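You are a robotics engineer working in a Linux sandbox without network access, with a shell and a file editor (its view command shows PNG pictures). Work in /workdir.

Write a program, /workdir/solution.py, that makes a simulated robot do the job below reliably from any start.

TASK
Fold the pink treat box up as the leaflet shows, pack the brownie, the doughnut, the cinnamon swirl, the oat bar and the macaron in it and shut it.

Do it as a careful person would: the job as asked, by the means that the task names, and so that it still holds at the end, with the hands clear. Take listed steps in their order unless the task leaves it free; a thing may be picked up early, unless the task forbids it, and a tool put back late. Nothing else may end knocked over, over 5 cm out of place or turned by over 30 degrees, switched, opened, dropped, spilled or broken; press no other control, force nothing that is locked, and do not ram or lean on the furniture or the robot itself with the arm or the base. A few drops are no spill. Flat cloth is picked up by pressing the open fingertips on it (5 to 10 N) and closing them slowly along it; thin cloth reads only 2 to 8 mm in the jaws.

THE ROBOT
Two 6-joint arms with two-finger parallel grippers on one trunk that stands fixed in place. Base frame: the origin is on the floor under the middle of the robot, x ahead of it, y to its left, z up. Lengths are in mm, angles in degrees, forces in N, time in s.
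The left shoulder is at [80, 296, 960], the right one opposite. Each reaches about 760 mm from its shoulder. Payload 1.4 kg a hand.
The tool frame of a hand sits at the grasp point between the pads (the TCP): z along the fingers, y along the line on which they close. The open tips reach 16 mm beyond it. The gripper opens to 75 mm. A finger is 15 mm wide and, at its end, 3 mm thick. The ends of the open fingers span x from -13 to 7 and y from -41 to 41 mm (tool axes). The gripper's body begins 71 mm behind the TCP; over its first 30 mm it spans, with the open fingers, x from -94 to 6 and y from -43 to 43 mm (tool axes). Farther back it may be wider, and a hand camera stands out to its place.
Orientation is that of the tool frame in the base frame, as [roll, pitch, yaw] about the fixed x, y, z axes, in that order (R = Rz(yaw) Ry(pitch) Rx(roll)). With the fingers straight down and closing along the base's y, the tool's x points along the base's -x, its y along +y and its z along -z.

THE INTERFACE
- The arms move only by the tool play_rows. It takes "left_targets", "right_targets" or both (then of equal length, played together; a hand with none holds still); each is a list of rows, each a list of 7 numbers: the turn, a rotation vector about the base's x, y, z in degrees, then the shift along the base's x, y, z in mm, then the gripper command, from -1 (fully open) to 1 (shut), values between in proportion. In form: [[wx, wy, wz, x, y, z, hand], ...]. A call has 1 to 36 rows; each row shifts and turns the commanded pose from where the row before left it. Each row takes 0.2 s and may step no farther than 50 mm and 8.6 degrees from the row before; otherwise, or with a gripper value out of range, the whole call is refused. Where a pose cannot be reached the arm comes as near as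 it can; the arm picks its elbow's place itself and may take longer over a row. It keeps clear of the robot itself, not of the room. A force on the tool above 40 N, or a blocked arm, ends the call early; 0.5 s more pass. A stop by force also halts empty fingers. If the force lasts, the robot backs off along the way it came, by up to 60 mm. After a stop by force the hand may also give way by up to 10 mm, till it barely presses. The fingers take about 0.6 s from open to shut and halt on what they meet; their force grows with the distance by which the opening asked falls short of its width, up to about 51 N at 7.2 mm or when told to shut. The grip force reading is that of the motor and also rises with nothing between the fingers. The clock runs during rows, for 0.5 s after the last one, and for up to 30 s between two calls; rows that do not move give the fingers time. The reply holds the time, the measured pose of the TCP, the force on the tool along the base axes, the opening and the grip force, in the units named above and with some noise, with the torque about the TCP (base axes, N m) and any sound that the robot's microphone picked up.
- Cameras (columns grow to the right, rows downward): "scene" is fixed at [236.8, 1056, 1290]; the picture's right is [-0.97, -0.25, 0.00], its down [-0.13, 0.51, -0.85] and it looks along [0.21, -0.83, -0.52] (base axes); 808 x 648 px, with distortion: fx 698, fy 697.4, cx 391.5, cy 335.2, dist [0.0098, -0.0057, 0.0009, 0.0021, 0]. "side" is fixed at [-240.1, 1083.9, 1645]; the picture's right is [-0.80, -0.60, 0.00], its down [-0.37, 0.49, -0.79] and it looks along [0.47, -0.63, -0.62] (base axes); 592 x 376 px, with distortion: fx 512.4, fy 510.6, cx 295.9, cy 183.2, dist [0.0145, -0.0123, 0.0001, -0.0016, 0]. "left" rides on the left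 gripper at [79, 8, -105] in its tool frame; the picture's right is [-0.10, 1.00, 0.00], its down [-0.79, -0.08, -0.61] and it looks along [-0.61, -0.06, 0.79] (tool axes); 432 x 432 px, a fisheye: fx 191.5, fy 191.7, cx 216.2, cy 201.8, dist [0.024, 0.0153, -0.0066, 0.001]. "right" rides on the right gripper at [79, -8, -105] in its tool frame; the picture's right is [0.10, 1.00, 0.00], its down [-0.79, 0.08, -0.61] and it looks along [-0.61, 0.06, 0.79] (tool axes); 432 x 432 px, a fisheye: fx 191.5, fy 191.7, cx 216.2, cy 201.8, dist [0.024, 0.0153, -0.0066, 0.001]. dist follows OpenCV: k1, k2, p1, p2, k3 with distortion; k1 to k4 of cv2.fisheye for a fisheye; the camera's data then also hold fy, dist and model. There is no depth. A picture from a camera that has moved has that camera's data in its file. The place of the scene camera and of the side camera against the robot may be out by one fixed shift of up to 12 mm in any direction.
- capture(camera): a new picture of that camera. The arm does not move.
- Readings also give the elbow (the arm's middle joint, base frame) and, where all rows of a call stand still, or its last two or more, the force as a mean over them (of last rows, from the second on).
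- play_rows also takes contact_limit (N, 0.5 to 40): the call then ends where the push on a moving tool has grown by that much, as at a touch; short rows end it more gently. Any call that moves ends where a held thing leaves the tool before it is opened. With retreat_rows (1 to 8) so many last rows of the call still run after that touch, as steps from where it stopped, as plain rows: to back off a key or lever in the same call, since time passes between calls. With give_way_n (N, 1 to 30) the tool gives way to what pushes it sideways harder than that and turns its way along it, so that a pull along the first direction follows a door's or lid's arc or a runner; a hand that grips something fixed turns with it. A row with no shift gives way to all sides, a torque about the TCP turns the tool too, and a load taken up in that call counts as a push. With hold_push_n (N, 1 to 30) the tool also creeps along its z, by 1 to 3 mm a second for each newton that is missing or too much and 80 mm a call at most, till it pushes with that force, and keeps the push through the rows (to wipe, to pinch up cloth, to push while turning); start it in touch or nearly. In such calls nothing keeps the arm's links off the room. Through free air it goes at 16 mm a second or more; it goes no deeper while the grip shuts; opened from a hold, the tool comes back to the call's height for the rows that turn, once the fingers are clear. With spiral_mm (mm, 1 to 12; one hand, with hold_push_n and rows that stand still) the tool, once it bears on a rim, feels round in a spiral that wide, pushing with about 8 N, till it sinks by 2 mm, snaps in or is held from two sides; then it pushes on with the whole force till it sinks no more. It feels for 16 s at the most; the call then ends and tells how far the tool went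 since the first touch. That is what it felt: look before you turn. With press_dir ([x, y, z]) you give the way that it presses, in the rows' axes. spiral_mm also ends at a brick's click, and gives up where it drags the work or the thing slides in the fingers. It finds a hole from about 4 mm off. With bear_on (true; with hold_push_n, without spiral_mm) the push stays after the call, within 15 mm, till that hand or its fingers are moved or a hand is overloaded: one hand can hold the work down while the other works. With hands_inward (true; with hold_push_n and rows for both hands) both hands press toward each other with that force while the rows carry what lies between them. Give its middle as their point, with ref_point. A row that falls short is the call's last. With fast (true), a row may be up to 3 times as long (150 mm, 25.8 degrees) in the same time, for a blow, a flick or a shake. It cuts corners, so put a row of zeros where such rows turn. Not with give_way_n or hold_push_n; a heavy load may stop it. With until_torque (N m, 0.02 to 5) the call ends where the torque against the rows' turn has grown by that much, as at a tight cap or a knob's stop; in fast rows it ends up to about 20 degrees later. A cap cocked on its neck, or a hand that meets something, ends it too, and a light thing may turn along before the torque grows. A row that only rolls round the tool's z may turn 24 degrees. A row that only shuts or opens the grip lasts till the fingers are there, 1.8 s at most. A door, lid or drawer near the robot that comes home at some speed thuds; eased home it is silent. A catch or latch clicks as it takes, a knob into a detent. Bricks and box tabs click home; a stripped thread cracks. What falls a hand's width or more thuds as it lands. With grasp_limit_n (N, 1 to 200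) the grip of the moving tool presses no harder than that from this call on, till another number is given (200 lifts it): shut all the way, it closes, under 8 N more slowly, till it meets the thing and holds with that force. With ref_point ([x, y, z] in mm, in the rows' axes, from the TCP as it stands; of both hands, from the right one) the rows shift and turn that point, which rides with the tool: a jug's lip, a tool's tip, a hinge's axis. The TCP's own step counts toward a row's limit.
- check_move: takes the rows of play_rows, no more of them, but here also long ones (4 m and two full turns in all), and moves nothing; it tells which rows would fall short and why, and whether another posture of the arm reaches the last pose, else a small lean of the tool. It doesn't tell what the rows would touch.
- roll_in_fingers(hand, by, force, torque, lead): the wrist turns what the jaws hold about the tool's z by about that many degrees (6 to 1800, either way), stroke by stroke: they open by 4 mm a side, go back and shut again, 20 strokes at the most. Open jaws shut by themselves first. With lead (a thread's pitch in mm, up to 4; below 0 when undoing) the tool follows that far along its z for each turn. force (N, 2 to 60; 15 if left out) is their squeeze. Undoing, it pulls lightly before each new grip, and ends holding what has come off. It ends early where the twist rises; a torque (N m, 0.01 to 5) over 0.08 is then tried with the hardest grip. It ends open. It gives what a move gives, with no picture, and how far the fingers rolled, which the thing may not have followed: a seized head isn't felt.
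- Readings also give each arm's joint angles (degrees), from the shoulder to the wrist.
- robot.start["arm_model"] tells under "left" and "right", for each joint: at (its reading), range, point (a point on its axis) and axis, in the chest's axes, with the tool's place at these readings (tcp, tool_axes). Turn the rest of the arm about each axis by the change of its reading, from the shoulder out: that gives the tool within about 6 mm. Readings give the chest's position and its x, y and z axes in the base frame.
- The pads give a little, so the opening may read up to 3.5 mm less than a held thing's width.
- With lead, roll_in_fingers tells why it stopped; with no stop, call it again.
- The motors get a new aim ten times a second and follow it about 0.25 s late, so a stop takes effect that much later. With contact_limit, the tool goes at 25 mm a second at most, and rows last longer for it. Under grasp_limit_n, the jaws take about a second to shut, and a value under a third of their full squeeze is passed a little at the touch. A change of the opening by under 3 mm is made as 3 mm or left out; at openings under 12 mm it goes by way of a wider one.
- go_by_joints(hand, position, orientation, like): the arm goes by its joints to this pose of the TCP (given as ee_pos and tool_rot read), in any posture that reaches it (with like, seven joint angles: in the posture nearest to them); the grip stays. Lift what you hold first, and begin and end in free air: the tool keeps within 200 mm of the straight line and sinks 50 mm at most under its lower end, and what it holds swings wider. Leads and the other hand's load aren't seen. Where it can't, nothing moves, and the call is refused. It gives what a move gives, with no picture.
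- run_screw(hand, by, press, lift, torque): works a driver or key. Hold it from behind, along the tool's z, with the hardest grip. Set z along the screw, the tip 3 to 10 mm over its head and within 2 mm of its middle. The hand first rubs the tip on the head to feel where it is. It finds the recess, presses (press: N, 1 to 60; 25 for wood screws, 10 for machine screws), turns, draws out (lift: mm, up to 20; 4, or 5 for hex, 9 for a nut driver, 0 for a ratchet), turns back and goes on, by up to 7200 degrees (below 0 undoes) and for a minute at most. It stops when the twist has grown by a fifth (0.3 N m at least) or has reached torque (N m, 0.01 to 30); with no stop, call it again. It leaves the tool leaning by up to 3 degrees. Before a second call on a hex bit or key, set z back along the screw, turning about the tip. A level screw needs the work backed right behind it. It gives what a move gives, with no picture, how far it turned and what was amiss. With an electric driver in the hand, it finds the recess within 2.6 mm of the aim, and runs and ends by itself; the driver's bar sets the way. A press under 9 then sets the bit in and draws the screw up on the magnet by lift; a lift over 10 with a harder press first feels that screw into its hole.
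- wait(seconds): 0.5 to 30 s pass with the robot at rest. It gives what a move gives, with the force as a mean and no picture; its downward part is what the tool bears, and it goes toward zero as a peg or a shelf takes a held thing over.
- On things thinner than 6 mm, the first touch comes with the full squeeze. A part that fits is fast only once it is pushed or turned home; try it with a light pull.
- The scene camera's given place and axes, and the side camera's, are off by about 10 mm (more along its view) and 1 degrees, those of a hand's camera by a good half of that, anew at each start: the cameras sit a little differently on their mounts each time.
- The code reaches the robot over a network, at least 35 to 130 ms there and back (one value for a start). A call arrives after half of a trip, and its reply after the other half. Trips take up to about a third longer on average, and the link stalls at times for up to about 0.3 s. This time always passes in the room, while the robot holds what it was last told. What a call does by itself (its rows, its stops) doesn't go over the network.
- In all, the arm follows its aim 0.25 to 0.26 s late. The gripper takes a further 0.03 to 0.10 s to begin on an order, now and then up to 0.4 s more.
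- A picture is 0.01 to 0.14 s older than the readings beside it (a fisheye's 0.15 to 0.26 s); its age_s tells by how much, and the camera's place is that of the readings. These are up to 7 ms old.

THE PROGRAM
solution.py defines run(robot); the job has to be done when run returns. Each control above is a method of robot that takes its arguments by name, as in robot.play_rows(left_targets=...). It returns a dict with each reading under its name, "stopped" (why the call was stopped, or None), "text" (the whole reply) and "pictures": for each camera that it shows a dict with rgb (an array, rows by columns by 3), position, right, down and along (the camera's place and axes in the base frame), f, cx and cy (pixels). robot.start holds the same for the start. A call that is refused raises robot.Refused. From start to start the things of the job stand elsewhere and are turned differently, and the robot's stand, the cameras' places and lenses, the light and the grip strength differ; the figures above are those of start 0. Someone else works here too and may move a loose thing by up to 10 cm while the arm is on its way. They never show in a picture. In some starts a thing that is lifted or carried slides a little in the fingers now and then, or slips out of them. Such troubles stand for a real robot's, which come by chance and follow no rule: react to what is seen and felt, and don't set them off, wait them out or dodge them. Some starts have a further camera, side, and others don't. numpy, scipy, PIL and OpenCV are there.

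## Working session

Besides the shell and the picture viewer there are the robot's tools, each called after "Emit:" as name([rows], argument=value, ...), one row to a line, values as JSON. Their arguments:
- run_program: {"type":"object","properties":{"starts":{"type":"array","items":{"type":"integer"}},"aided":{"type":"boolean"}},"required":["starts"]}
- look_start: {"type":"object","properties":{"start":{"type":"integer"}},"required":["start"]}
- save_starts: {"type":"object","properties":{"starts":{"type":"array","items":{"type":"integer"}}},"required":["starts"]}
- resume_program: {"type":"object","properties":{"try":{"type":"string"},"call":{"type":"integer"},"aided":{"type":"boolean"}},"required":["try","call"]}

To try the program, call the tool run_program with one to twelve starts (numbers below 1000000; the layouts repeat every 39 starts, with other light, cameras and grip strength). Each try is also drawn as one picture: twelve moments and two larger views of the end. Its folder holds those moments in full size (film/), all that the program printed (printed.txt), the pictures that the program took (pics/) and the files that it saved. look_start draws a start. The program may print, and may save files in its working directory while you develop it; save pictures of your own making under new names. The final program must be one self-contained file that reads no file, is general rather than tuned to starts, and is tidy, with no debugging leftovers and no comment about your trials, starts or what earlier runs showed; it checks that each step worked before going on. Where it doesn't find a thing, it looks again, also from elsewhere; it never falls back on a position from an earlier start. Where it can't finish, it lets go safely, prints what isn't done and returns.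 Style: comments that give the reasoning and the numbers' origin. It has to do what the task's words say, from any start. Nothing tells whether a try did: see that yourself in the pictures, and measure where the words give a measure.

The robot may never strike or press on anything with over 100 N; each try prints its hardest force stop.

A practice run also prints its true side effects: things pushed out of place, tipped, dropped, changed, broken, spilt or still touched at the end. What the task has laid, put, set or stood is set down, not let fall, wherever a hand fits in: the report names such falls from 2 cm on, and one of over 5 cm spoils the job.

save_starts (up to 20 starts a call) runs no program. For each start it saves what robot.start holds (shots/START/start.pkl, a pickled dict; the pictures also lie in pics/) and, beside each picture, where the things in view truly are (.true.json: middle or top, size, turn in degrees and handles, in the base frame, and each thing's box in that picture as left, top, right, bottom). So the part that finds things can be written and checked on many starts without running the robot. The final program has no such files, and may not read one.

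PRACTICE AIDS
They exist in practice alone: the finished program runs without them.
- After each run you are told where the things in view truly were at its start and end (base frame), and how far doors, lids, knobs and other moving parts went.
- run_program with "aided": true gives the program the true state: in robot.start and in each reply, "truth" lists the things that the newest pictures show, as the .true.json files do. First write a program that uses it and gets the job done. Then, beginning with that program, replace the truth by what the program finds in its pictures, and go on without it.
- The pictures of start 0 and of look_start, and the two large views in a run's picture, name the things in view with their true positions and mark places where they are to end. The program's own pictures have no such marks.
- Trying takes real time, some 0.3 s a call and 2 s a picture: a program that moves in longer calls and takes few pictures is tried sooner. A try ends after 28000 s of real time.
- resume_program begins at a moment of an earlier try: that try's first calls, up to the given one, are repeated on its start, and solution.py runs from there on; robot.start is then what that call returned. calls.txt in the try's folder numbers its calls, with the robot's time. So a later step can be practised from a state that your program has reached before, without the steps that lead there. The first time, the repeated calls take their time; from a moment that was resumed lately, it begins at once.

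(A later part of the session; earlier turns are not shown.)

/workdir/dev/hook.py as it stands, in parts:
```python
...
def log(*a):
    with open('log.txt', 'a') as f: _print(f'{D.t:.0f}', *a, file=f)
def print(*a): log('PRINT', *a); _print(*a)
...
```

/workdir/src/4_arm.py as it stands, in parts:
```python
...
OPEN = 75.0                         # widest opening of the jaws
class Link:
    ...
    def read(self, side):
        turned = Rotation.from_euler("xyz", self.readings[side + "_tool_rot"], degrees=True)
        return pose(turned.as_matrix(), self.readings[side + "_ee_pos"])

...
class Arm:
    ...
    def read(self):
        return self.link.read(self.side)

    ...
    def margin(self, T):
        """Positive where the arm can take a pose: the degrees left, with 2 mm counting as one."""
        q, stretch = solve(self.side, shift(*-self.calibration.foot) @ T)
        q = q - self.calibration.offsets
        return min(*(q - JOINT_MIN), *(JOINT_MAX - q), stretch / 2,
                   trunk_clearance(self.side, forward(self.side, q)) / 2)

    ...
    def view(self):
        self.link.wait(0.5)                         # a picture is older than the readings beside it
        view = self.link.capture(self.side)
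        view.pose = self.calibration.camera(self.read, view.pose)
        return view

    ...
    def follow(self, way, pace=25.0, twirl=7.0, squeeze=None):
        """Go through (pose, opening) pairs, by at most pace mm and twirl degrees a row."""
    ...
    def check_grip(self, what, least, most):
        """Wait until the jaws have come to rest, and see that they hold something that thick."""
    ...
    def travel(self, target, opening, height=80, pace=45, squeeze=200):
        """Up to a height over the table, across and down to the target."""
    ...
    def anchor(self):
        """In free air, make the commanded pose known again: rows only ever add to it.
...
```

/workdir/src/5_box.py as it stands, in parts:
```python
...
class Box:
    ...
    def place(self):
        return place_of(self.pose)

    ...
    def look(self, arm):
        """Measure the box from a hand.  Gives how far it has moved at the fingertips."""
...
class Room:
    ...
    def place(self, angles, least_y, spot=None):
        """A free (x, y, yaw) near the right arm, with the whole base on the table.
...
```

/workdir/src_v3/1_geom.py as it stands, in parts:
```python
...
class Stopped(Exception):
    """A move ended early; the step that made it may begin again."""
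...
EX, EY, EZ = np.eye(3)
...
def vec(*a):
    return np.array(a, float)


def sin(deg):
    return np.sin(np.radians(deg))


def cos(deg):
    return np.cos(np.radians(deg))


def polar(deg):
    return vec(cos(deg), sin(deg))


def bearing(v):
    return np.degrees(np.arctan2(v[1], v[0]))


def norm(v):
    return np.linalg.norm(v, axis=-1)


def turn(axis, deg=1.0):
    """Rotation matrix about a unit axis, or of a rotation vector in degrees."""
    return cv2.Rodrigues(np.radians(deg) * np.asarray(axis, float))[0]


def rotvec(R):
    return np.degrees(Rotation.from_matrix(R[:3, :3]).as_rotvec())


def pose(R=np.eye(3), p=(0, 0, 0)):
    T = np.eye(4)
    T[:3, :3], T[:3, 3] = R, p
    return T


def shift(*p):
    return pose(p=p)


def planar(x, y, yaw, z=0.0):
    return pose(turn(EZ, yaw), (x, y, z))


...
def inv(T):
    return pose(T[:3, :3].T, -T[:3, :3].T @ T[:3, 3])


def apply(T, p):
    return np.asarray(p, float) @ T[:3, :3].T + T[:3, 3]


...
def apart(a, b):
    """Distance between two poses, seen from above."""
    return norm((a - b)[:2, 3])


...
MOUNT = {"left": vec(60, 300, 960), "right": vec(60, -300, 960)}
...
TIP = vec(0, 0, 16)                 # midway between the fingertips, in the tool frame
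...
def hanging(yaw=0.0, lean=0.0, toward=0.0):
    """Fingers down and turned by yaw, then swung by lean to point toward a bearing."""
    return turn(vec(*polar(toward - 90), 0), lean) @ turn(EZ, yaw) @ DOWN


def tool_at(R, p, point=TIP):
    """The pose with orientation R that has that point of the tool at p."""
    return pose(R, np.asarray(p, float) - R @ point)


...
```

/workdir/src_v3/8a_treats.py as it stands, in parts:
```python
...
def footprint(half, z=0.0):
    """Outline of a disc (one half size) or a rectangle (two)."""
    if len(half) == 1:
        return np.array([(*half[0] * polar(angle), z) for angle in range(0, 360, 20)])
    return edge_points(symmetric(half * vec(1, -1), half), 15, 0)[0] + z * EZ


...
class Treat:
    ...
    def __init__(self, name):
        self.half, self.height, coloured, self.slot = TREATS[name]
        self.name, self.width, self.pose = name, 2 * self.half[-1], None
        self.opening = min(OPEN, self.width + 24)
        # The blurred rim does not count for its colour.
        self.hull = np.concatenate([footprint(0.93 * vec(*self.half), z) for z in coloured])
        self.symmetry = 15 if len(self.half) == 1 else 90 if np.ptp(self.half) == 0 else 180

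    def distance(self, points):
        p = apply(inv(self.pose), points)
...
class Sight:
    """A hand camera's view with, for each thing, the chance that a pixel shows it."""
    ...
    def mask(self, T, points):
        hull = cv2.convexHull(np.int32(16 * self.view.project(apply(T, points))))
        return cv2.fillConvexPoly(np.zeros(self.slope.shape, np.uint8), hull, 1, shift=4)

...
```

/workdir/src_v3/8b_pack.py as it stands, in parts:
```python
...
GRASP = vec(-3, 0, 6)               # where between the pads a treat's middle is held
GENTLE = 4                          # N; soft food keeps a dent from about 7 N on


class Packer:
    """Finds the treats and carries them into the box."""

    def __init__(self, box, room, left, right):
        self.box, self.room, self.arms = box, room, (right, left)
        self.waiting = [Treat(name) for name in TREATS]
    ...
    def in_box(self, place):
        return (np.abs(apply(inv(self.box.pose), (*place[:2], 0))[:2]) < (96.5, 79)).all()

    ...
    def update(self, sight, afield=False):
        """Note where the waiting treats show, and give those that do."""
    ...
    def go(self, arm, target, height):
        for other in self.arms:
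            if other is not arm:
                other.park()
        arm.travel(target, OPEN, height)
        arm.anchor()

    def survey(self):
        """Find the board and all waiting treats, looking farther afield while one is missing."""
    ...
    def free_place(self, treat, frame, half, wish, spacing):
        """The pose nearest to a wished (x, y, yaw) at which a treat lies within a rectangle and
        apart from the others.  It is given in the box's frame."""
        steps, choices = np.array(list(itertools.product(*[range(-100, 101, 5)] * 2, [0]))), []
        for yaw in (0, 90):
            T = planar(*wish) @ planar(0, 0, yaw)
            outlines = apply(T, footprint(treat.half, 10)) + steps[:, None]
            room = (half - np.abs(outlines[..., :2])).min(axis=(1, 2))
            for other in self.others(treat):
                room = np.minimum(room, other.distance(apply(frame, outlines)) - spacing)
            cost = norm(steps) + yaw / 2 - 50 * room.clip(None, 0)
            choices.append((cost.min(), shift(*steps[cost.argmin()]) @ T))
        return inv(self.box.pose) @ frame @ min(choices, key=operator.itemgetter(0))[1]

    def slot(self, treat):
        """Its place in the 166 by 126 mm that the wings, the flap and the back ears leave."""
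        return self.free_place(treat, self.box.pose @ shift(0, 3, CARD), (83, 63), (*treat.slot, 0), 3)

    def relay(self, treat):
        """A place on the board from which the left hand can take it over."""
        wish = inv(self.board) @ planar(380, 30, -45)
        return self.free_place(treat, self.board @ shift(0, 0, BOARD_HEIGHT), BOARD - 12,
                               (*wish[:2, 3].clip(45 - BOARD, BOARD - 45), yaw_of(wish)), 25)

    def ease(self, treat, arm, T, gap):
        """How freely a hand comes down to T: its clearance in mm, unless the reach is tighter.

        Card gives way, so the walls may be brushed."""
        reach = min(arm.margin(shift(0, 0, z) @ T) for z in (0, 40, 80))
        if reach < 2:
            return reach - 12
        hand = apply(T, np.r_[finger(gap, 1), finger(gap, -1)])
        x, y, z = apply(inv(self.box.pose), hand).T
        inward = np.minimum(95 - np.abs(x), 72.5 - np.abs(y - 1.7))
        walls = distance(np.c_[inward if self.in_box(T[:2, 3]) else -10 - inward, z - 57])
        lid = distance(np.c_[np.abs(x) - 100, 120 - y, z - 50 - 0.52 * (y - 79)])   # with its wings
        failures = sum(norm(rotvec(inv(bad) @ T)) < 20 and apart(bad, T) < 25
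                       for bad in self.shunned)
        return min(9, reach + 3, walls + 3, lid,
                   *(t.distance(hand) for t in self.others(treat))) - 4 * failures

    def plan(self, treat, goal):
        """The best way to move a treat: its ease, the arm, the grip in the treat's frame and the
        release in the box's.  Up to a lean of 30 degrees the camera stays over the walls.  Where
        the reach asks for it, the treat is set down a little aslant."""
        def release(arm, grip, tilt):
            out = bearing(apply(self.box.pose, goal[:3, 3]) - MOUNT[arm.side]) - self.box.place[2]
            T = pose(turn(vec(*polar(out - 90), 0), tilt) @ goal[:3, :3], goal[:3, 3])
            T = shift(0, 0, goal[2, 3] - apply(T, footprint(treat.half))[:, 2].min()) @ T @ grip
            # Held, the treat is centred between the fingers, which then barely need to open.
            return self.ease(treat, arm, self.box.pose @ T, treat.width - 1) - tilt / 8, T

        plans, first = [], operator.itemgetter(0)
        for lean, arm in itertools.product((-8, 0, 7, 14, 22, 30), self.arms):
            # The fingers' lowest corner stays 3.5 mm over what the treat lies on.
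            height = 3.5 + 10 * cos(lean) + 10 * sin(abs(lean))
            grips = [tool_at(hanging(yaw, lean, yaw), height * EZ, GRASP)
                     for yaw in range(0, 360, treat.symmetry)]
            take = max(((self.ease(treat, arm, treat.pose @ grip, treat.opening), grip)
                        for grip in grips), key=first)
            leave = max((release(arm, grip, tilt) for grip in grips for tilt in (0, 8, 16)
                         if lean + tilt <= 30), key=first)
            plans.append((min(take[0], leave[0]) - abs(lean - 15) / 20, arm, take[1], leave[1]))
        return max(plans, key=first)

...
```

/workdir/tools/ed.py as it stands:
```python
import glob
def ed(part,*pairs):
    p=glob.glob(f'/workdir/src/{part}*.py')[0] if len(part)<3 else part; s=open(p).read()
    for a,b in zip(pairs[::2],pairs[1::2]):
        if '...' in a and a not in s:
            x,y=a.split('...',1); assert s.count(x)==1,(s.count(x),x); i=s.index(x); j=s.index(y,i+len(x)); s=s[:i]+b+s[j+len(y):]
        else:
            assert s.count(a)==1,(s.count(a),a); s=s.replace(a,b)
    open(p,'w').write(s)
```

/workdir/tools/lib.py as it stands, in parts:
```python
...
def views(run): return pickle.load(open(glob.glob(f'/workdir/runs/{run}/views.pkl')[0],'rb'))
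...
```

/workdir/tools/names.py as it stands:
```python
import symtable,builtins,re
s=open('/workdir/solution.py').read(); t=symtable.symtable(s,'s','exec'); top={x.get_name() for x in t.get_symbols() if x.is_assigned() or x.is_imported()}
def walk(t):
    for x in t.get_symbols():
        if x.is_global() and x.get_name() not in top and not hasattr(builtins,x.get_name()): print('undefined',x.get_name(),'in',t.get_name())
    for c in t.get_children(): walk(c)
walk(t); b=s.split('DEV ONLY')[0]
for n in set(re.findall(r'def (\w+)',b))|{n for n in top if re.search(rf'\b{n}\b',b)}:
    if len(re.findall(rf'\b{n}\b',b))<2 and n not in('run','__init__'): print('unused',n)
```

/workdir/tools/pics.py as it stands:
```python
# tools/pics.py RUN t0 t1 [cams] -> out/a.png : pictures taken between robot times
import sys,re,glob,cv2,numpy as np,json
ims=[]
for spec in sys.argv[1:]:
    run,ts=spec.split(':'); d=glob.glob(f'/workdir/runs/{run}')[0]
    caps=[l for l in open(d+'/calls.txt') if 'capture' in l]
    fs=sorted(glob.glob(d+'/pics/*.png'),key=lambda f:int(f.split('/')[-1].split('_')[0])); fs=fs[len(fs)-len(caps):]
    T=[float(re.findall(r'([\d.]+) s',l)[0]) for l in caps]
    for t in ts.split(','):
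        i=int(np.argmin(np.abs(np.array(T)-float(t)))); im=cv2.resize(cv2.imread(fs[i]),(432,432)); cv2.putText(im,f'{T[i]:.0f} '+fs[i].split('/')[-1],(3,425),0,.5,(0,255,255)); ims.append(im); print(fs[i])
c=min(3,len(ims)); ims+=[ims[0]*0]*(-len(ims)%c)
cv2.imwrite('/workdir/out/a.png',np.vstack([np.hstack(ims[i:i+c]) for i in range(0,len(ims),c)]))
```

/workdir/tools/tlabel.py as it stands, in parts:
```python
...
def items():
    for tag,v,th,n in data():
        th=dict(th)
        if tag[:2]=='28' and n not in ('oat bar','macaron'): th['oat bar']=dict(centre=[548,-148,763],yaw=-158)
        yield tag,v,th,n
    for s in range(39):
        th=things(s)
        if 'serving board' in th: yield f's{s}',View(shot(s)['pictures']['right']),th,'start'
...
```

View /workdir/out/a.png

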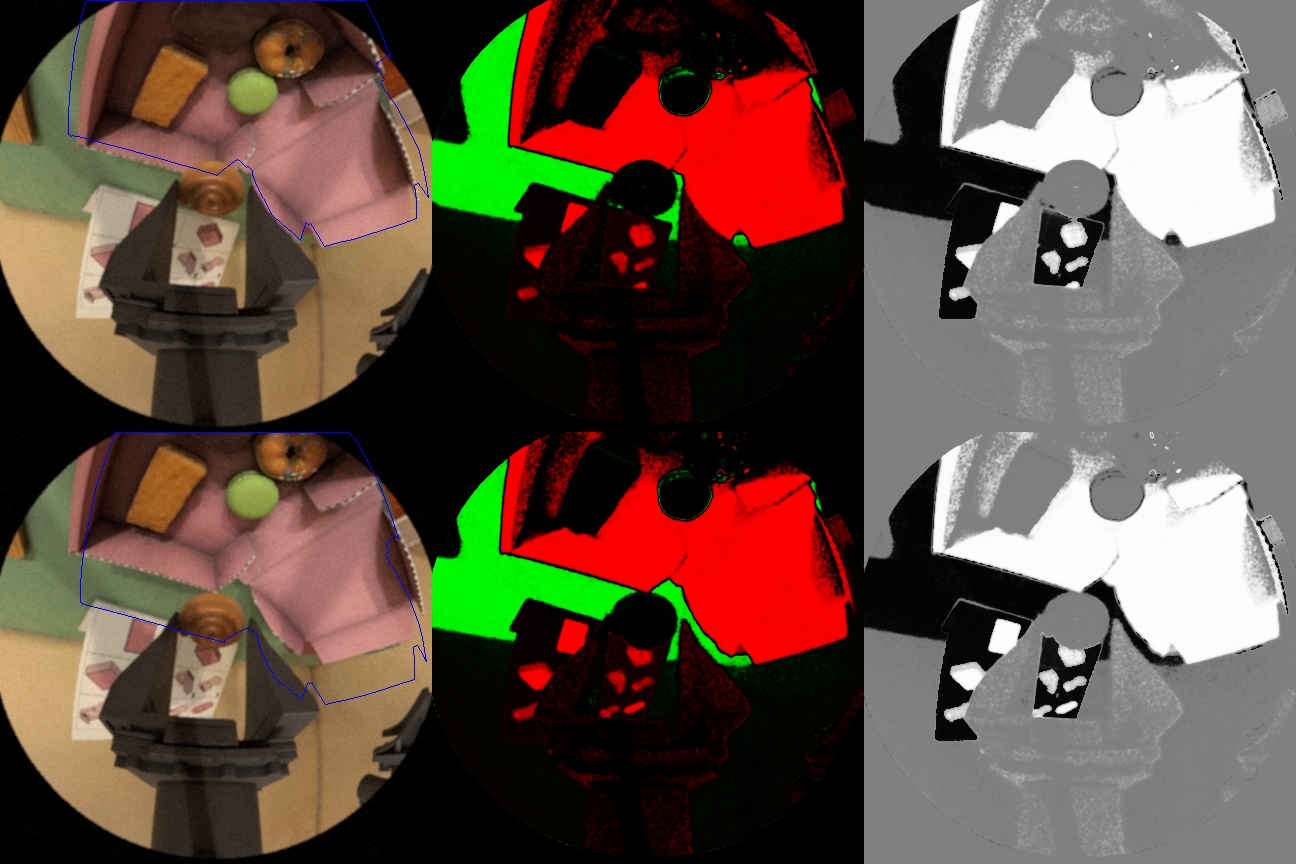

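```bash
cd /workdir && cat > /tmp/a.py <<'E'
exec(open('/workdir/tools/lib.py').read())
for r in ('094_start16','094_start18','095_start18','096_start17','099_start17','100_start47','101_start41','101_start47'):
    last=None; print(r, [l[:70] for l in open(f'/workdir/runs/{r}/log.txt') if 'rake' in l])
    for d in views(r):
        b=[t for n,t in d['truth'].items() if 'board' in n]
        if b:
            c=vec(*b[0]['centre'],b[0]['yaw'])
            if last is None or norm(c-last)>2: print('   ',round(d['t']),b[0]['name'],c,b[0]['size']); last=c
E
python3 /tmp/a.py; grep -B3 -A3 "rake" runs/101_start41/log.txt | cut -c1-200; python3 tools/pics.py 101_start41:1154,1173,1188
```

```text
094_start16 ['1006   m r rake+11 p233,-219,66 e-0,-0,-4 F2,-0,-2 g22.0/0 | 400,138,-', '1054   m r rake+11 p259,-340,67 e-0,-2,-3 F0,-0,-1 g22.3/0 | 400,138,-', '1068   m r rake+11 p185,-353,68 e-0,0,-3 F0,1,-2 g22.3/0 | 400,138,-1\n']
    367 serving board [ 613. -151.  746.   12.] [190.0, 250.0, 12.0]
094_start18 ['1140   m r rake+11 p206,-228,68 e0,1,-3 F-0,0,-1 g21.4/0 | 401,159,-8\n', '1153   m r rake+11 p144,-268,69 e1,-0,-2 F2,1,-1 g22.1/0 | 401,159,-8\n', '1172   m r rake+11 p76,-319,58 e-0,0,-2 F0,0,0 g22.1/0 | 401,159,-8\n']
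    200 serving board [536. -38. 746. -91.] [190.0, 250.0, 12.0]
095_start18 ['1160   m r rake+16 p196,-123,68 e0,-1,-1 F2,2,-2 g30.4/0 | 394,160,0\n']
    198 serving board [536. -38. 746. -91.] [190.0, 250.0, 12.0]
096_start17 ['1147   m r rake+12 p241,-165,69 e-1,1,-1 F2,0,-1 g22.2/0 | 370,163,-2\n']
    57 serving board [522. -13. 746. 128.] [190.0, 250.0, 12.0]
099_start17 ['1174   m r rake+12 p246,-172,67 e0,-0,-3 F1,1,-1 g21.8/0 | 363,164,-1\n']
    1002 serving board [522. -13. 746. 128.] [190.0, 250.0, 12.0]
100_start47 ['    self.rake(treat)\n', '  File "solution.py", line 1541, in rake\n']
    52 serving board [534. -69. 746. -74.] [190.0, 250.0, 12.0]
101_start41 ['1184   m r rake+12 p172,-203,68 e0,-0,-2 F-0,-0,-0 g21.4/0 | 410,107,0']
    206 serving board [ 520. -134.  746.  -89.] [190.0, 250.0, 12.0]
    1210 serving board [ 476. -152.  746.  -89.] [190.0, 250.0, 12.0]
101_start47 ['1150   m r rake+12 p170,-140,67 e-0,-0,-2 F0,-0,-2 g22.2/0 | 414,134,0']
    52 serving board [534. -69. 746. -74.] [190.0, 250.0, 12.0]
1172   t r go+4 p89,-255,190 e-0,1,-1 F3,2,1 g75.0/0 | 410,107,0
1173   treats c746 c-8,-8,0(+0.55)
1178   t r go+4 p246,-172,57 e-4,-0,-3 F5,3,-1 g75.0/0 | 410,107,0
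1184   m r rake+12 p172,-203,68 e0,-0,-2 F-0,-0,-0 g21.4/0 | 410,107,0
1187   t r go+4 p88,-257,190 e-1,-0,-2 F-0,0,-1 g75.0/0 | 410,107,0
1188   treats c752 c-3,-4,0(+0.61)
1194   t r go+4 p118,-225,85 e-2,1,-2 F-0,-0,0 g75.0/0 | 410,107,0
/workdir/runs/101_start41/pics/791_right.png
/workdir/runs/101_start41/pics/804_right.png
/workdir/runs/101_start41/pics/810_right.png
```

View /workdir/out/a.png

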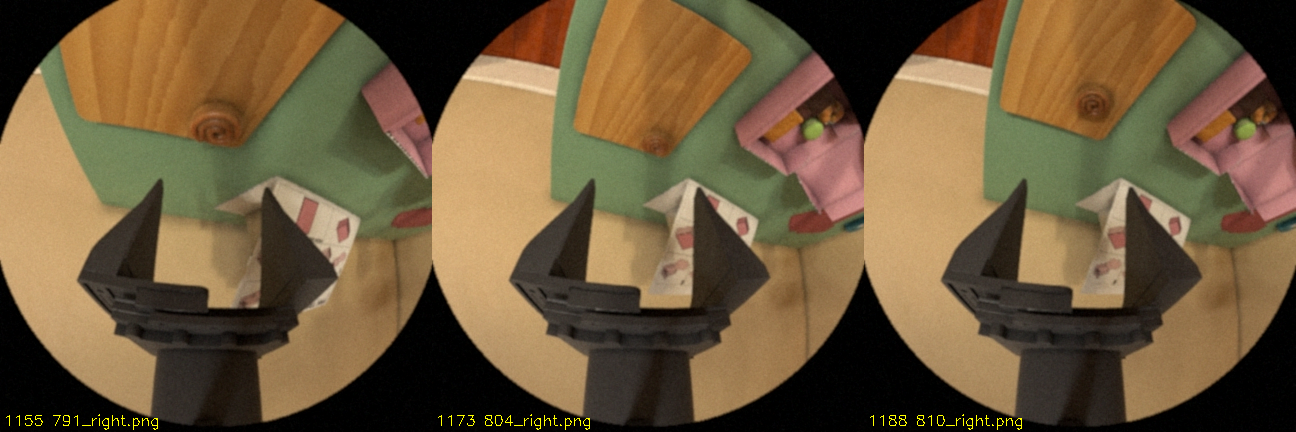

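```bash
cd /workdir && cp -r src src_v4 && cat src/1_geom.py
```

```text
"""Fold the pink treat box, pack the five treats in it and shut it.

The blank is modelled as rigid panels on hinges and is followed with the hand cameras, which
also calibrate the arms against it.  Creased card springs back about half way, so each flap is
folded well past its final angle.  Every step is checked by sight, feel or sound and is tried
again where it has not worked.  Units are mm, degrees, N and s throughout.
"""
import functools
import itertools
import operator
import re
from contextlib import suppress

import cv2
import numpy as np
from scipy.optimize import least_squares
from scipy.spatial.transform import Rotation


class Failed(Exception):
    """A step cannot be completed."""


class Stopped(Exception):
    """A move ended early; the step that made it may begin again."""


# ------------------------------------------------------------------------------- geometry

EX, EY, EZ = np.eye(3)
TABLE = 740.0                       # height of the table top, as measured by touch


def vec(*a):
    return np.array(a, float)


def sin(deg):
    return np.sin(np.radians(deg))


def cos(deg):
    return np.cos(np.radians(deg))


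def polar(deg):
    return vec(cos(deg), sin(deg))


def bearing(v):
    return np.degrees(np.arctan2(v[1], v[0]))


def norm(v):
    return np.linalg.norm(v, axis=-1)


def turn(axis, deg=1.0):
    """Rotation matrix about a unit axis, or of a rotation vector in degrees."""
    return cv2.Rodrigues(np.radians(deg) * np.asarray(axis, float))[0]


def rotvec(R):
    return np.degrees(Rotation.from_matrix(R[:3, :3]).as_rotvec())


def pose(R=np.eye(3), p=(0, 0, 0)):
    T = np.eye(4)
    T[:3, :3], T[:3, 3] = R, p
    return T


def shift(*p):
    return pose(p=p)


def planar(x, y, yaw, z=0.0):
    return pose(turn(EZ, yaw), (x, y, z))


def twist(x):
    """The pose given by a rotation vector and a shift."""
    return pose(turn(x[:3]), x[3:6])


def inv(T):
    return pose(T[:3, :3].T, -T[:3, :3].T @ T[:3, 3])


def apply(T, p):
    return np.asarray(p, float) @ T[:3, :3].T + T[:3, 3]


def yaw_of(T):
    return bearing(T[:3, 0])


def place_of(T):
    return vec(*T[:2, 3], yaw_of(T))


def apart(a, b):
    """Distance between two poses, seen from above."""
    return norm((a - b)[:2, 3])


def climb(score, x, steps, levels):
    """Maximise a score that has no derivative: pattern search with halving steps."""
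    x, best = np.array(x, float), score(x)
    for level in range(levels):
        for _ in range(12):
            before = best
            for step in np.diag(steps) / 2 ** level:
                for trial in (x + step, x - step):
                    value = score(trial)
                    if value > best:
                        x, best = trial, value
                        break
            if best == before:
                break
    return x, best


# ------------------------------------------------------------------------------- the arms

# Link lengths, mounts and joint ranges are those of robot.start["arm_model"], reduced to a
# closed form: a slewing joint, three joints in an upright plane, a side swing and a roll.
MOUNT = {"left": vec(60, 300, 960), "right": vec(60, -300, 960)}
UPPER_ARM, FOREARM, WRIST, ELBOW_CRANK = 264.0, 252.2, 74.0, 13.76
WRIST_TO_TCP = vec(44, 0, 166.3)
JOINT_MIN, JOINT_MAX = vec(-148, -88, 2, -88, -88, -118), vec(148, 118, 175, 88, 88, 118)
# N mm per degree, from how far the joints give under known forces.
STIFFNESS = np.radians(vec(400, 380, 420, 15, 14.3, 11)) * 1000
TIP = vec(0, 0, 16)                 # midway between the fingertips, in the tool frame
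DOWN = np.diag([-1.0, 1.0, -1.0])   # fingers straight down, closing along y


def forward(side, q):
    """Tool pose at the joint angles q."""
    out, across = vec(*polar(q[0]), 0), vec(*polar(q[0] + 90), 0)

    def link(elevation):
        return cos(elevation) * out + sin(elevation) * EZ

    last = 90 - q[1] - q[2] - q[3]
    wrist = (MOUNT[side] + 20 * out + UPPER_ARM * link(90 - q[1])
             + FOREARM * link(90 + ELBOW_CRANK - q[1] - q[2]) + WRIST * link(last))
    z = cos(q[4]) * link(last) + sin(q[4]) * across
    y = cos(q[4]) * across - sin(q[4]) * link(last)
    R = np.column_stack([link(last - 90), y, z]) @ turn(EZ, q[5])
    return pose(R, wrist + R @ WRIST_TO_TCP)


def solve(side, T):
    """Joint angles for a tool pose, and how much farther the arm could stretch."""
    x, z = T[:3, 0], T[:3, 2]
    wrist = apply(T, -WRIST_TO_TCP) - MOUNT[side]
    slew = bearing(wrist)
    out, across = vec(*polar(slew), 0), vec(*polar(slew + 90), 0)
    swing = np.degrees(np.arcsin(np.clip(z @ across, -1, 1)))
    last = bearing((-z[2], z @ out)) - 90
    span = vec(wrist @ out - 20, wrist[2]) - WRIST * polar(last)
    bend = (span @ span - UPPER_ARM ** 2 - FOREARM ** 2) / (2 * UPPER_ARM * FOREARM)
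    bend = np.degrees(np.arccos(np.clip(bend, -1, 1)))
    lift = 90 - bearing(span) - bearing(vec(UPPER_ARM, 0) + FOREARM * polar(bend))
    elbow = bend + ELBOW_CRANK
    unrolled = sin(last) * out - cos(last) * EZ
    q = vec(slew, lift, elbow, 90 - last - lift - elbow, swing,
            bearing((unrolled @ x, -unrolled @ T[:3, 1])))
    return q, UPPER_ARM + FOREARM - norm(span)


def joints(side, T):
    return solve(side, T)[0]


def trunk_clearance(side, T):
    """How far the hand is from where check_move stops it: the trunk's beam and the arm's foot."""
    camera = apply(T, (79, 0, -105))
    knuckles = apply(T, [(x, y, -60) for x in (0, -85) for y in (-55, 55)])
    return min(norm(np.maximum(camera[::2] - (158, 832), 0)) - 36,
               norm((camera - MOUNT[side])[:2]) - 95,
               (knuckles[:, 0] - 178 + 0.6 * np.maximum(0, knuckles[:, 2] - 875)).min())


def loaded(side, T, force, point=TIP):
    """The pose to command so that the soft arm, held at T, pushes with that force at a point."""
    q = joints(side, T)
    here = apply(forward(side, q), point)
    levers = np.array([apply(forward(side, q + 0.01 * e), point) - here for e in np.eye(6)])
    return forward(side, q + levers @ force / np.radians(0.01) / STIFFNESS)


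def hanging(yaw=0.0, lean=0.0, toward=0.0):
    """Fingers down and turned by yaw, then swung by lean to point toward a bearing."""
    return turn(vec(*polar(toward - 90), 0), lean) @ turn(EZ, yaw) @ DOWN


def tool_at(R, p, point=TIP):
    """The pose with orientation R that has that point of the tool at p."""
    return pose(R, np.asarray(p, float) - R @ point)


def finger_thickness(height):
    """Thickness of a finger at a height over its tip, as the cameras show it."""
    return np.interp(height, [0, 26, 45, 70], [3, 7, 13, 22])
```

```bash
cd /workdir && cat > /tmp/e.py <<'E'
exec(open('/workdir/tools/ed.py').read())
s=open('/workdir/src/8b_pack.py').read()
i=s.index('    def plan(self, treat, goal):')
new='''    def release(self, treat, arm, grip, goal):
        """The best way to set a held treat down: its ease, and the hand's pose in the box's frame.

        Where the reach asks for it, the treat is set down a little aslant.  Up to a lean of 30
        degrees the camera stays over the walls."""
        out = bearing(apply(self.box.pose, goal[:3, 3]) - MOUNT[arm.side]) - self.box.place[2]
        options = []
        for tilt in (tilt for tilt in (0, 8, 16) if -grip[2, 2] > cos(31 - tilt)):
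            T = pose(turn(vec(*polar(out - 90), 0), tilt) @ goal[:3, :3], goal[:3, 3])
            T = shift(0, 0, goal[2, 3] - apply(T, footprint(treat.half))[:, 2].min()) @ T
            # Held, the treat is centred between the fingers, which then barely need to open.
            options += [(self.ease(treat, arm, self.box.pose @ hand, treat.width - 1) - tilt / 8, hand)
                        for hand in T @ treat.turns @ grip]
        return max(options, key=FIRST)

    def plan(self, treat, goal):
        """The best way to move a treat: its ease, the arm, and the grip in the treat's frame."""
        plans = []
        for lean, arm in itertools.product((-8, 0, 7, 14, 22, 30), self.arms):
            # The fingers' lowest corner stays 3.5 mm over what the treat lies on.
            height = 3.5 + 10 * cos(lean) + 10 * sin(abs(lean))
            grips = treat.turns @ tool_at(hanging(0, lean), height * EZ, GRASP)
            take, grip = max(((self.ease(treat, arm, treat.pose @ grip, treat.opening), grip)
                              for grip in grips), key=FIRST)
            leave = self.release(treat, arm, grip, goal)[0]
            plans.append((min(take, leave) - abs(lean - 15) / 20, arm, grip))
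        return max(plans, key=FIRST)

    def rake(self, treat):
        """Draw a treat that is too far to be gripped toward the right arm, with two fingertips.

        They stay 9 mm high: the stretched arm sags by up to 5, and must not hook the board."""
        arm, out = self.arms[0], bearing(treat.pose[:3, 3] - MOUNT["right"])
        frame = planar(*treat.pose[:2, 3], out, treat.pose[2, 3])
        far = apply(inv(frame) @ treat.pose, footprint(treat.half))[:, 0].max()

        def behind(lean, pull, z):
            return frame @ tool_at(hanging(0, lean), (far + 12 + lean / 3 - pull, 0, z), TIP + 7 * EX)

        lean = max(range(0, 61, 5), key=lambda lean: min(3, arm.margin(behind(lean, 0, 9))))
        treat.pose = None
        self.go(arm, behind(lean, 0, 50), 85)
        arm.follow([(behind(lean, *spot), 22) for spot in ((0, 50), (0, 9), (95, 9), (85, 60))],
                   pace=8)

    def aim(self, treat, ease, arm, grip):
        """Look at a treat from just above it.  Gives the grip, unless the plan no longer holds."""
        before = treat.pose @ grip
        self.go(arm, shift(0, 0, 70) @ before, 85)
        if treat not in self.update(self.sight(arm)):
            treat.pose = None
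            self.shunned.append(before)
            return None
        grip = min(treat.turns @ grip, key=lambda grip: norm(rotvec(inv(before) @ treat.pose @ grip)))
        T = treat.pose @ grip
        holds = apart(T, before) < 15 and self.ease(treat, arm, T, treat.opening) > min(ease - 2, 3)
        return grip if holds else None

    def pick(self, treat, arm, T):
        """Grip a treat and lift it.  Jaws that close further on the way show that it slips."""
        arm.follow([(shift(0, 0, z) @ T, treat.opening) for z in (60, 15, 0, 0)], pace=15)
        arm.move(T, 0, rows=6, squeeze=GENTLE)
        arm.check_grip(treat.name, treat.width - 16, treat.width + 8)
        gap = arm.gap
        for z in (15, 80):
            arm.move(shift(0, 0, z) @ T, pace=15)
            arm.check_grip(treat.name, gap - 3, gap + 3)

    def put(self, treat, arm, grip, goal):
        """Carry the held treat over the wall, set it down and see that it lies there.

        It goes high enough to clear the wall even if it has slid down to the fingertips."""
        box, gap = self.box, arm.gap
        on_board = not self.in_box(apply(box.pose, goal[:3, 3]))
        for tries_left in (3, 2, 1, 0):
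            ease, release = self.release(treat, arm, grip, goal)
            if ease < -9 or not tries_left:
                raise Stopped("the box has moved")
            arm.travel(shift(0, 0, 85) @ box.pose @ release, 0, 92, pace=25, squeeze=GENTLE)
            if on_board or box.look(arm) < 12 and reach(arm, box.pose @ release) > 0.5:
                break
        arm.check_grip(treat.name, gap - 10, gap + 3)
        T = box.pose @ release
        arm.follow([(shift(0, 0, z) @ T, 0) for z in (85, 12, 5, 0, -1)], pace=15)
        arm.follow([(T, gap + 9)] * 4 + [(shift(0, 0, 80) @ T, gap + 9)], pace=15)
        sight = Sight(arm)
        if sight.view.pink[sight.mask(T @ inv(grip), treat.hull) > 0].mean() > 0.4:
            raise Stopped(f"the {treat.name} does not lie in its place")
        return release @ inv(grip)

    def put_back(self, treat, arm, taken):
        """Set a treat that is still held down where it was taken, so that it does not fall."""
        for _ in range(3):
            with suppress(Stopped):
                if arm.opening == 0:
                    arm.anchor()
                    arm.move(arm.now, squeeze=GENTLE)
                    arm.check_grip(treat.name, 15, OPEN)
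                    arm.travel(shift(0, 0, 10) @ taken, 0, 92, pace=20, squeeze=GENTLE)
                    arm.follow([(taken, 0)] * 2 + [(taken, treat.opening)] * 4)

    def move(self, treat, goal):
        """Carry a treat to a pose in the box's frame, and give the pose at which it then lies.

        Gives None, and leaves it alone, if from close by it lies otherwise than was thought."""
        ease, arm, grip = self.plan(treat, goal)
        taken = None
        try:
            grip = self.aim(treat, ease, arm, grip)
            if grip is None:
                return None
            taken, treat.pose = treat.pose @ grip, None
            self.pick(treat, arm, taken)
            return self.put(treat, arm, grip, goal)
        except Stopped:
            self.shunned.append(arm.target)
            if taken is not None:
                self.put_back(treat, arm, taken)
            raise

    def pack_one(self):
        """Pack the first treat that can go straight in; while none can, bring one nearer."""
        for least in [-3] * 7 + [-9] * 2:               # of ease; in the end a tight fit will do
            if any(treat.pose is None for treat in self.waiting):
                self.survey()
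            seen = [treat for treat in self.waiting if treat.pose is not None]
            if not seen:
                raise Stopped(f"the {self.waiting[0].name} is not in sight")
            ready = next((t for t in seen if self.plan(t, self.slot(t))[0] > least), None)
            away = {treat: norm((treat.pose[:3, 3] - MOUNT["right"])[:2]) for treat in seen}
            treat, lying = ready or min(seen, key=away.get), None
            if ready:
                lying = self.move(treat, self.slot(treat))
            elif self.in_box(treat.pose[:2, 3]):    # it has slipped in, and no finger fits beside it
                lying = inv(self.box.pose) @ treat.pose
            elif self.plan(treat, self.relay(treat))[0] > least:
                self.move(treat, self.relay(treat))
            elif away[treat] > 450 and treat.pose[0, 3] > self.room.edge + 140:
                self.rake(treat)
            if lying is not None:
                self.waiting.remove(treat)
                self.packed[treat] = lying
                return
        raise Stopped(f"the {treat.name} cannot be gripped")
'''
open('/workdir/src/8b_pack.py','w').write(s[:i]+new)
ed('8b','''GENTLE = 4                          # N; soft food keeps a dent from about 7 N on
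''','''GENTLE = 4                          # N; soft food keeps a dent from about 7 N on
FIRST = operator.itemgetter(0)


def reach(arm, T):
    """An arm's least margin on its way down to a pose."""
    return min(arm.margin(shift(0, 0, z) @ T) for z in (0, 40, 85))
''','key=operator.itemgetter(0))[1]','key=FIRST)[1]',
'''        reach = min(arm.margin(shift(0, 0, z) @ T) for z in (0, 40, 80))
        if reach < 2:
            return reach - 12''','''        margin = reach(arm, T)
        if margin < 2:
            return margin - 12''','min(9, reach + 3, walls','min(9, margin, walls')
ed('8a','''90 if np.ptp(self.half) == 0 else 180
''','''90 if np.ptp(self.half) == 0 else 180
        self.turns = np.array([planar(0, 0, yaw) for yaw in range(0, 360, self.symmetry)])
''')
E
python3 /tmp/e.py && python3 tools/build.py 99 101 && python3 tools/names.py; grep -B9 -A16 "does not lie" runs/101_start64/log.txt | grep -v "  t " | cut -c1-160; grep -n "treats\|PRINT" runs/101_start64/log.txt | tail -32 | cut -c1-120
```

```text
2123 lines; longest 104
1210   m l put+6 p-146,-242,27 e-1,1,-3 F-0,-1,-2 g43.2/3 | 400,103,-1
1211   m l put+7 p-146,-242,27 e-1,1,-3 F-0,-0,-1 g43.2/3 | 400,103,-1
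1212   m l put+6 p-144,-242,92 e-0,1,-3 F1,0,-2 g43.2/3 | 400,103,-1
1213   m l put+7 p-144,-242,92 e0,1,-3 F0,-1,-1 g43.2/2 | 400,103,-1
1219   look l put+10 #109 d1 n116 a0.98 z2.3 err -12.5,3.7,0.8
1220   m l put+14 p-44,-17,91 e-0,1,-1 F1,-2,-1 g43.2/3 | 400,103,-1
1222   m l put+16 p-46,-18,6 e-1,1,0 F-0,1,-0 g43.2/3 | 400,103,-1
1225   m l put+17 p-44,-19,87 e1,-0,0 F-0,-0,-2 g52.2/0 | 400,103,-1
1226 PRINT pack treat 5 of 5: the brownie does not lie in its place
1228   m r withdraw+9 p-85,-436,191 e1,1,-0 F-3,-1,-2 g75.1/0 | 400,103,-1
1229   m l withdraw+7 p-44,-19,90 e-0,0,-1 F-1,-0,-1 g75.1/0 | 400,103,-1
1231   m l withdraw+8 p-44,-19,158 e-0,0,-2 F0,-1,-1 g75.1/0 | 400,103,-1
1232   m l withdraw+9 p-45,51,158 e-0,-0,0 F1,-1,-0 g75.1/0 | 400,103,-1
1244   treats c754 b-(?0.09)
1247   treats c757 b-(?0.03)
1251   treats c760 b-(?0.03)
1256   treats c763 b-(?0.02)
1261   treats c766 b-(?0.03)
488:1047   treats c640 m-13,0,0(+0.82) c-12,-0,0(+0.58) d-12,-1,0(+0.51) o-(?0.35) b-(?0.81)
490:1051   treats c643 m-12,0,0(+0.71) c-10,0,0(+0.43) d-12,0,0(+0.58) o-(?0.48) b-12,0,0/0(+0.88)
492:1055   treats c646 m-16,-2,0(+0.72) c-10,0,0(?0.19) d-17,-0,0(+0.61) o-14,-2,0/-1(+0.69) b-15,-4,0/-1(+0.72)
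494:1060   treats c649 m-15,0,0(+0.82) c-20,-2,0(+0.42) d-15,-1,0(+0.63) o-14,-2,0/-1(?0.46) b-15,-4,0/-1(?0.00)
510:1094   treats c668 c-14,-0,0(+0.53) d-14,1,0(+0.50) o-14,-2,0/-1(?0.08) b-15,-4,0/-1(?0.00)
526:1129   treats c687 d-15,0,0(+0.58) o-14,-2,0/-1(?0.24) b-14,0,0/2(+0.88)
542:1161   treats c706 o-16,-1,0/-2(+0.71) b-17,-4,0/1(+0.69)
559:1202   treats c726 b-9,0,0/3(+0.78)
572:1226 PRINT pack treat 5 of 5: the brownie does not lie in its place
580:1244   treats c754 b-(?0.09)
582:1247   treats c757 b-(?0.03)
584:1251   treats c760 b-(?0.03)
586:1256   treats c763 b-(?0.02)
588:1261   treats c766 b-(?0.03)
590:1266   treats c769 b-(?0.72)
592:1270   treats c772 b-(?0.55)
594:1273   treats c775 b-(?0.20)
596:1278   treats c778 b-(?0.26)
598:1283   treats c781 b-(?0.56)
599:1283 PRINT pack treat 5 of 5: the brownie is not in sight
605:1298   treats c792 b-(?0.03)
607:1302   treats c795 b-(?0.05)
609:1305   treats c798 b-(?0.03)
611:1310   treats c801 b-(?0.02)
613:1315   treats c804 b-(?0.03)
615:1320   treats c807 b-10,4,0/1(+0.74)
```

```bash
cd /workdir && python3 tools/pics.py 101_start64:1226,1266,1283 101_start44:1167 && grep -n "== 1[5-9]" runs/101_start{41,44,64,51,47}/log.txt; grep -B8 -A3 "macaron is not" runs/101_start51/log.txt | cut -c1-160
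```

```text
/workdir/runs/101_start64/pics/800_left.png
/workdir/runs/101_start64/pics/828_right.png
/workdir/runs/101_start64/pics/840_right.png
/workdir/runs/101_start44/pics/792_left.png
runs/101_start41/log.txt:457:935 == 15 pack treat 1 of 5 (call 597)
runs/101_start41/log.txt:487:998 == 16 pack treat 2 of 5 (call 639)
runs/101_start41/log.txt:503:1031 == 17 pack treat 3 of 5 (call 658)
runs/101_start41/log.txt:519:1064 == 18 pack treat 4 of 5 (call 677)
runs/101_start41/log.txt:535:1096 == 19 pack treat 5 of 5 (call 696)
runs/101_start44/log.txt:462:955 == 15 pack treat 1 of 5 (call 607)
runs/101_start44/log.txt:492:1019 == 16 pack treat 2 of 5 (call 648)
runs/101_start44/log.txt:508:1052 == 17 pack treat 3 of 5 (call 667)
runs/101_start44/log.txt:524:1084 == 18 pack treat 4 of 5 (call 686)
runs/101_start44/log.txt:540:1116 == 19 pack treat 5 of 5 (call 705)
runs/101_start64/log.txt:473:1016 == 15 pack treat 1 of 5 (call 617)
runs/101_start64/log.txt:508:1087 == 16 pack treat 2 of 5 (call 665)
runs/101_start64/log.txt:524:1122 == 17 pack treat 3 of 5 (call 684)
runs/101_start64/log.txt:540:1155 == 18 pack treat 4 of 5 (call 703)
runs/101_start64/log.txt:556:1189 == 19 pack treat 5 of 5 (call 722)
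runs/101_start51/log.txt:452:928 == 15 pack treat 1 of 5 (call 593)
runs/101_start51/log.txt:495:1020 == 16 pack treat 2 of 5 (call 652)
runs/101_start51/log.txt:511:1054 == 17 pack treat 3 of 5 (call 671)
runs/101_start51/log.txt:527:1087 == 18 pack treat 4 of 5 (call 690)
runs/101_start51/log.txt:543:1118 == 19 pack treat 5 of 5 (call 709)
runs/101_start47/log.txt:455:954 == 15 pack treat 1 of 5 (call 595)
runs/101_start47/log.txt:475:998 == 16 pack treat 2 of 5 (call 622)
runs/101_start47/log.txt:491:1031 == 17 pack treat 3 of 5 (call 641)
runs/101_start47/log.txt:526:1107 == 18 pack treat 4 of 5 (call 686)
runs/101_start47/log.txt:542:1137 == 19 pack treat 5 of 5 (call 705)
953   t r go+4 p68,-237,188 e-1,-0,-2 F2,1,0 g74.6/0 | 373,108,0
957   t r go+4 p61,-298,183 e-1,0,-1 F4,1,0 g74.6/0 | 373,108,0
958   treats c614 m14,-5,0(+0.83) c16,-2,0(+0.55) d16,-4,0(+0.61) o15,-5,0/0(+0.74) b15,-2,0/-1(+0.78)
963   t r go+4 p-54,-266,88 e-1,-0,-0 F2,1,0 g74.6/0 | 373,108,0
964   treats c617 m12,-6,0(+0.79) c12,-0,0(+0.49) d11,-4,0(+0.61) o15,-5,0/0(?0.14) b6,-2,0/-7(+0.66)
966   m r pick+14 p-56,-267,18 e-1,0,0 F-0,-0,1 g66.6/0 | 373,108,0
972   m r pick+15 p-55,-266,18 e-0,1,-1 F0,1,2 g0.0/0 | 373,108,0
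973   m r pick+16 p-55,-266,18 e-0,1,-1 F-0,-0,0 g0.0/0 | 373,108,0
973 PRINT pack treat 1 of 5: the macaron is not between the fingers
974   m l withdraw+9 p-73,264,207 e0,-3,-1 F1,1,1 g75.0/0 | 373,108,0
975   m r withdraw+7 p-56,-267,21 e1,1,-1 F1,-0,-1 g0.0/0 | 373,108,0
977   m r withdraw+8 p-71,-276,88 e-0,0,0 F1,0,-1 g0.0/0 | 373,108,0
```

View /workdir/out/a.png

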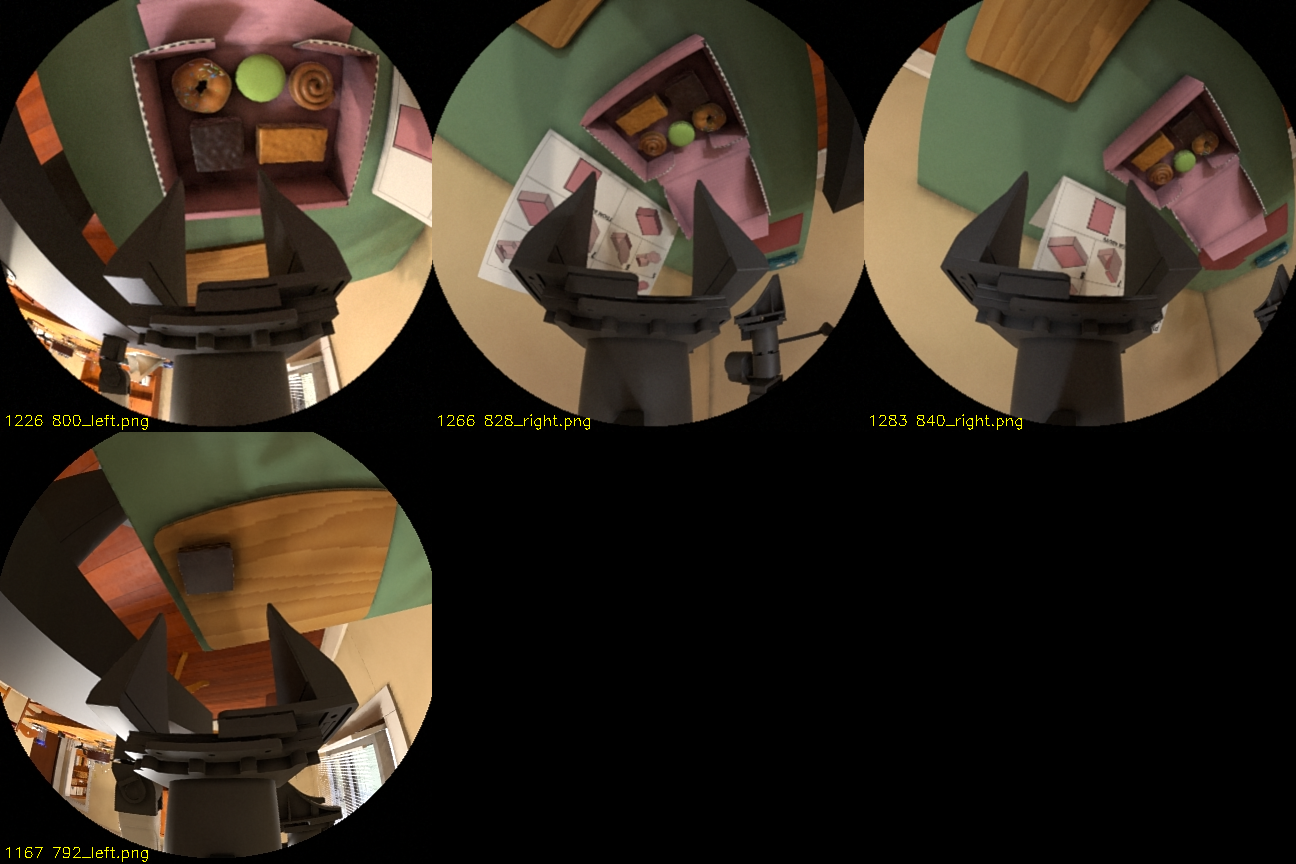

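```bash
cd /workdir && cat tools/sights.py tools/ts.py tools/pics.py; python3 tools/pics.py 101_start51:958,964,990; grep -A22 "macaron is not" runs/101_start51/log.txt | grep treats; ls runs/101_start51/pics | tail -5
```

```text
exec(open('/workdir/tools/lib.py').read())
import types,os
def load(run):
    d=glob.glob(f'/workdir/runs/{run}')[0]; s=int(d.split('start')[1]); calls=[l.split() for l in open(d+'/calls.txt')]
    caps=[int(l[0]) for l in calls if l[-1]=='capture']; fs=sorted(glob.glob(d+'/pics/*.png'),key=lambda f:int(f.split('/')[-1].split('_')[0])); F=dict(zip(caps[::-1],fs[::-1]))
    sts=glob.glob(d+'/state1[5-9].pkl')
    if not sts: return
    S=pickle.load(open(sorted(sts)[-1],'rb')); st=shot(s); L=Link.__new__(Link); L.readings=st; th=things(s%39)
    for l in open(d+'/log.txt'):
        if 'rake+' in l: break
        m=re.match(r'(\d+)\s+treats c(\d+) (.*)',l)
        if m and int(m[2]) in F:
            f=F[int(m[2])]; side=f.split('_')[-1][:-4]; p={**st['pictures'][side],**json.load(open(f[:-3]+'json')),'rgb':cv2.imread(f)[...,::-1].copy()}
            mount=inv(L.read(side))@View(st['pictures'][side]).pose; cal=Calibration(side,S[side][0]); v=View(p,True); read=v.pose@inv(mount)
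            names=[n for n in TREATS if any(w[0]==n[0] for w in m[3].split())]
            yield dict(run=run,t=int(m[1]),side=side,p=p,pose=cal.camera(read,v.pose),now=cal.true(read),names=names,th=th,box=S['box']['pose'],board=S['packer'][0] if S['packer'] else None)
def fake(d):
    v=View(d['p'],True); v.pose=d['pose']; return types.SimpleNamespace(view=lambda:v,now=d['now'],gap=75)
if __name__=='__main__' and sys.argv[1:]==['make']:
    D=[d for r in sorted(glob.glob('/workdir/runs/0[89]*')) if os.path.exists(r+'/log.txt') for d in load(os.path.basename(r))]
    pickle.dump(D,open('/workdir/out/sights.pkl','wb')); import collections; print(collections.Counter(d['run'] for d in D))
exec(open('/workdir/tools/sights.py').read().split("if __name__")[0])
D=pickle.load(open('/workdir/out/sights.pkl','rb')); R={n:[] for n in TREATS}; FP={n:[] for n in TREATS}; EM={n:[] for n in TREATS}; r2=lambda x:round(float(x),2)
for i,d in enumerate(D):
    S=Sight(fake(d)); high=d['now'][2,3]>TABLE+150; th=d['th']
    for n in TREATS:
        t=Treat(n); c=vec(*th[n]['centre'][:2]); T0=planar(*c,th[n]['yaw'],752)
        if n not in d['names']:
            T,q,a=S.fit(t,place_of(T0),752)
            if S.covers(t,T) and apart(T,T0)<18: EM[n].append((r2(a),i))
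            continue
        if high:
            pl=S.search(S.chance[n],t.half,TABLE+25,range(0,t.symmetry,15),np.maximum(apply(d['box'],footprint((110,))),(300,-1e9,0))); T,q,a=S.fit(t,pl,742)
            if S.covers(t,T) and norm(T[:2,3]-c)>50: FP[n].append((r2(q),i))
        elif norm(apply(d['now'],TIP)[:2]-c)>35: continue
        if not S.covers(t,T0): continue
        T,q,a=S.fit(t,place_of(T0),752)
        R[n].append((r2(a),r2(q),i,'H' if high else 'c',int(apart(T,T0)),int((yaw_of(T)-yaw_of(T0)+180)%360-180)))
for n in R: print(n,len(R[n]),'med',np.median([r[0] for r in R[n]]),sorted(R[n])[:3],'off',[r for r in R[n] if r[4]>20 or abs(r[5])>7][:4],'\n    FP',sorted(FP[n])[::-1][:3],'empty',sorted(EM[n])[::-1][:3])
print([r for r in R['oat bar'] if r[3]=='c'])
# tools/pics.py RUN t0 t1 [cams] -> out/a.png : pictures taken between robot times
import sys,re,glob,cv2,numpy as np,json
ims=[]
for spec in sys.argv[1:]:
    run,ts=spec.split(':'); d=glob.glob(f'/workdir/runs/{run}')[0]
    caps=[l for l in open(d+'/calls.txt') if 'capture' in l]
    fs=sorted(glob.glob(d+'/pics/*.png'),key=lambda f:int(f.split('/')[-1].split('_')[0])); fs=fs[len(fs)-len(caps):]
    T=[float(re.findall(r'([\d.]+) s',l)[0]) for l in caps]
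    for t in ts.split(','):
        i=int(np.argmin(np.abs(np.array(T)-float(t)))); im=cv2.resize(cv2.imread(fs[i]),(432,432)); cv2.putText(im,f'{T[i]:.0f} '+fs[i].split('/')[-1],(3,425),0,.5,(0,255,255)); ims.append(im); print(fs[i])
c=min(3,len(ims)); ims+=[ims[0]*0]*(-len(ims)%c)
cv2.imwrite('/workdir/out/a.png',np.vstack([np.hstack(ims[i:i+c]) for i in range(0,len(ims),c)]))
/workdir/runs/101_start51/pics/669_right.png
/workdir/runs/101_start51/pics/672_right.png
/workdir/runs/101_start51/pics/692_right.png
987   treats c633 m13,-7,0(+0.84) c16,-2,0(+0.59) d16,-6,0(+0.62) o13,-8,0/1(+0.70) b15,-4,0/-1(+0.78)
993   treats c636 m12,-5,0(+0.81) c14,-0,0(+0.42) d14,-5,0(+0.58) o6,-8,0/1(+0.51) b15,-4,0/-1(?0.42)
808_right.png
811_right.json
811_right.png
823_right.json
823_right.png
```

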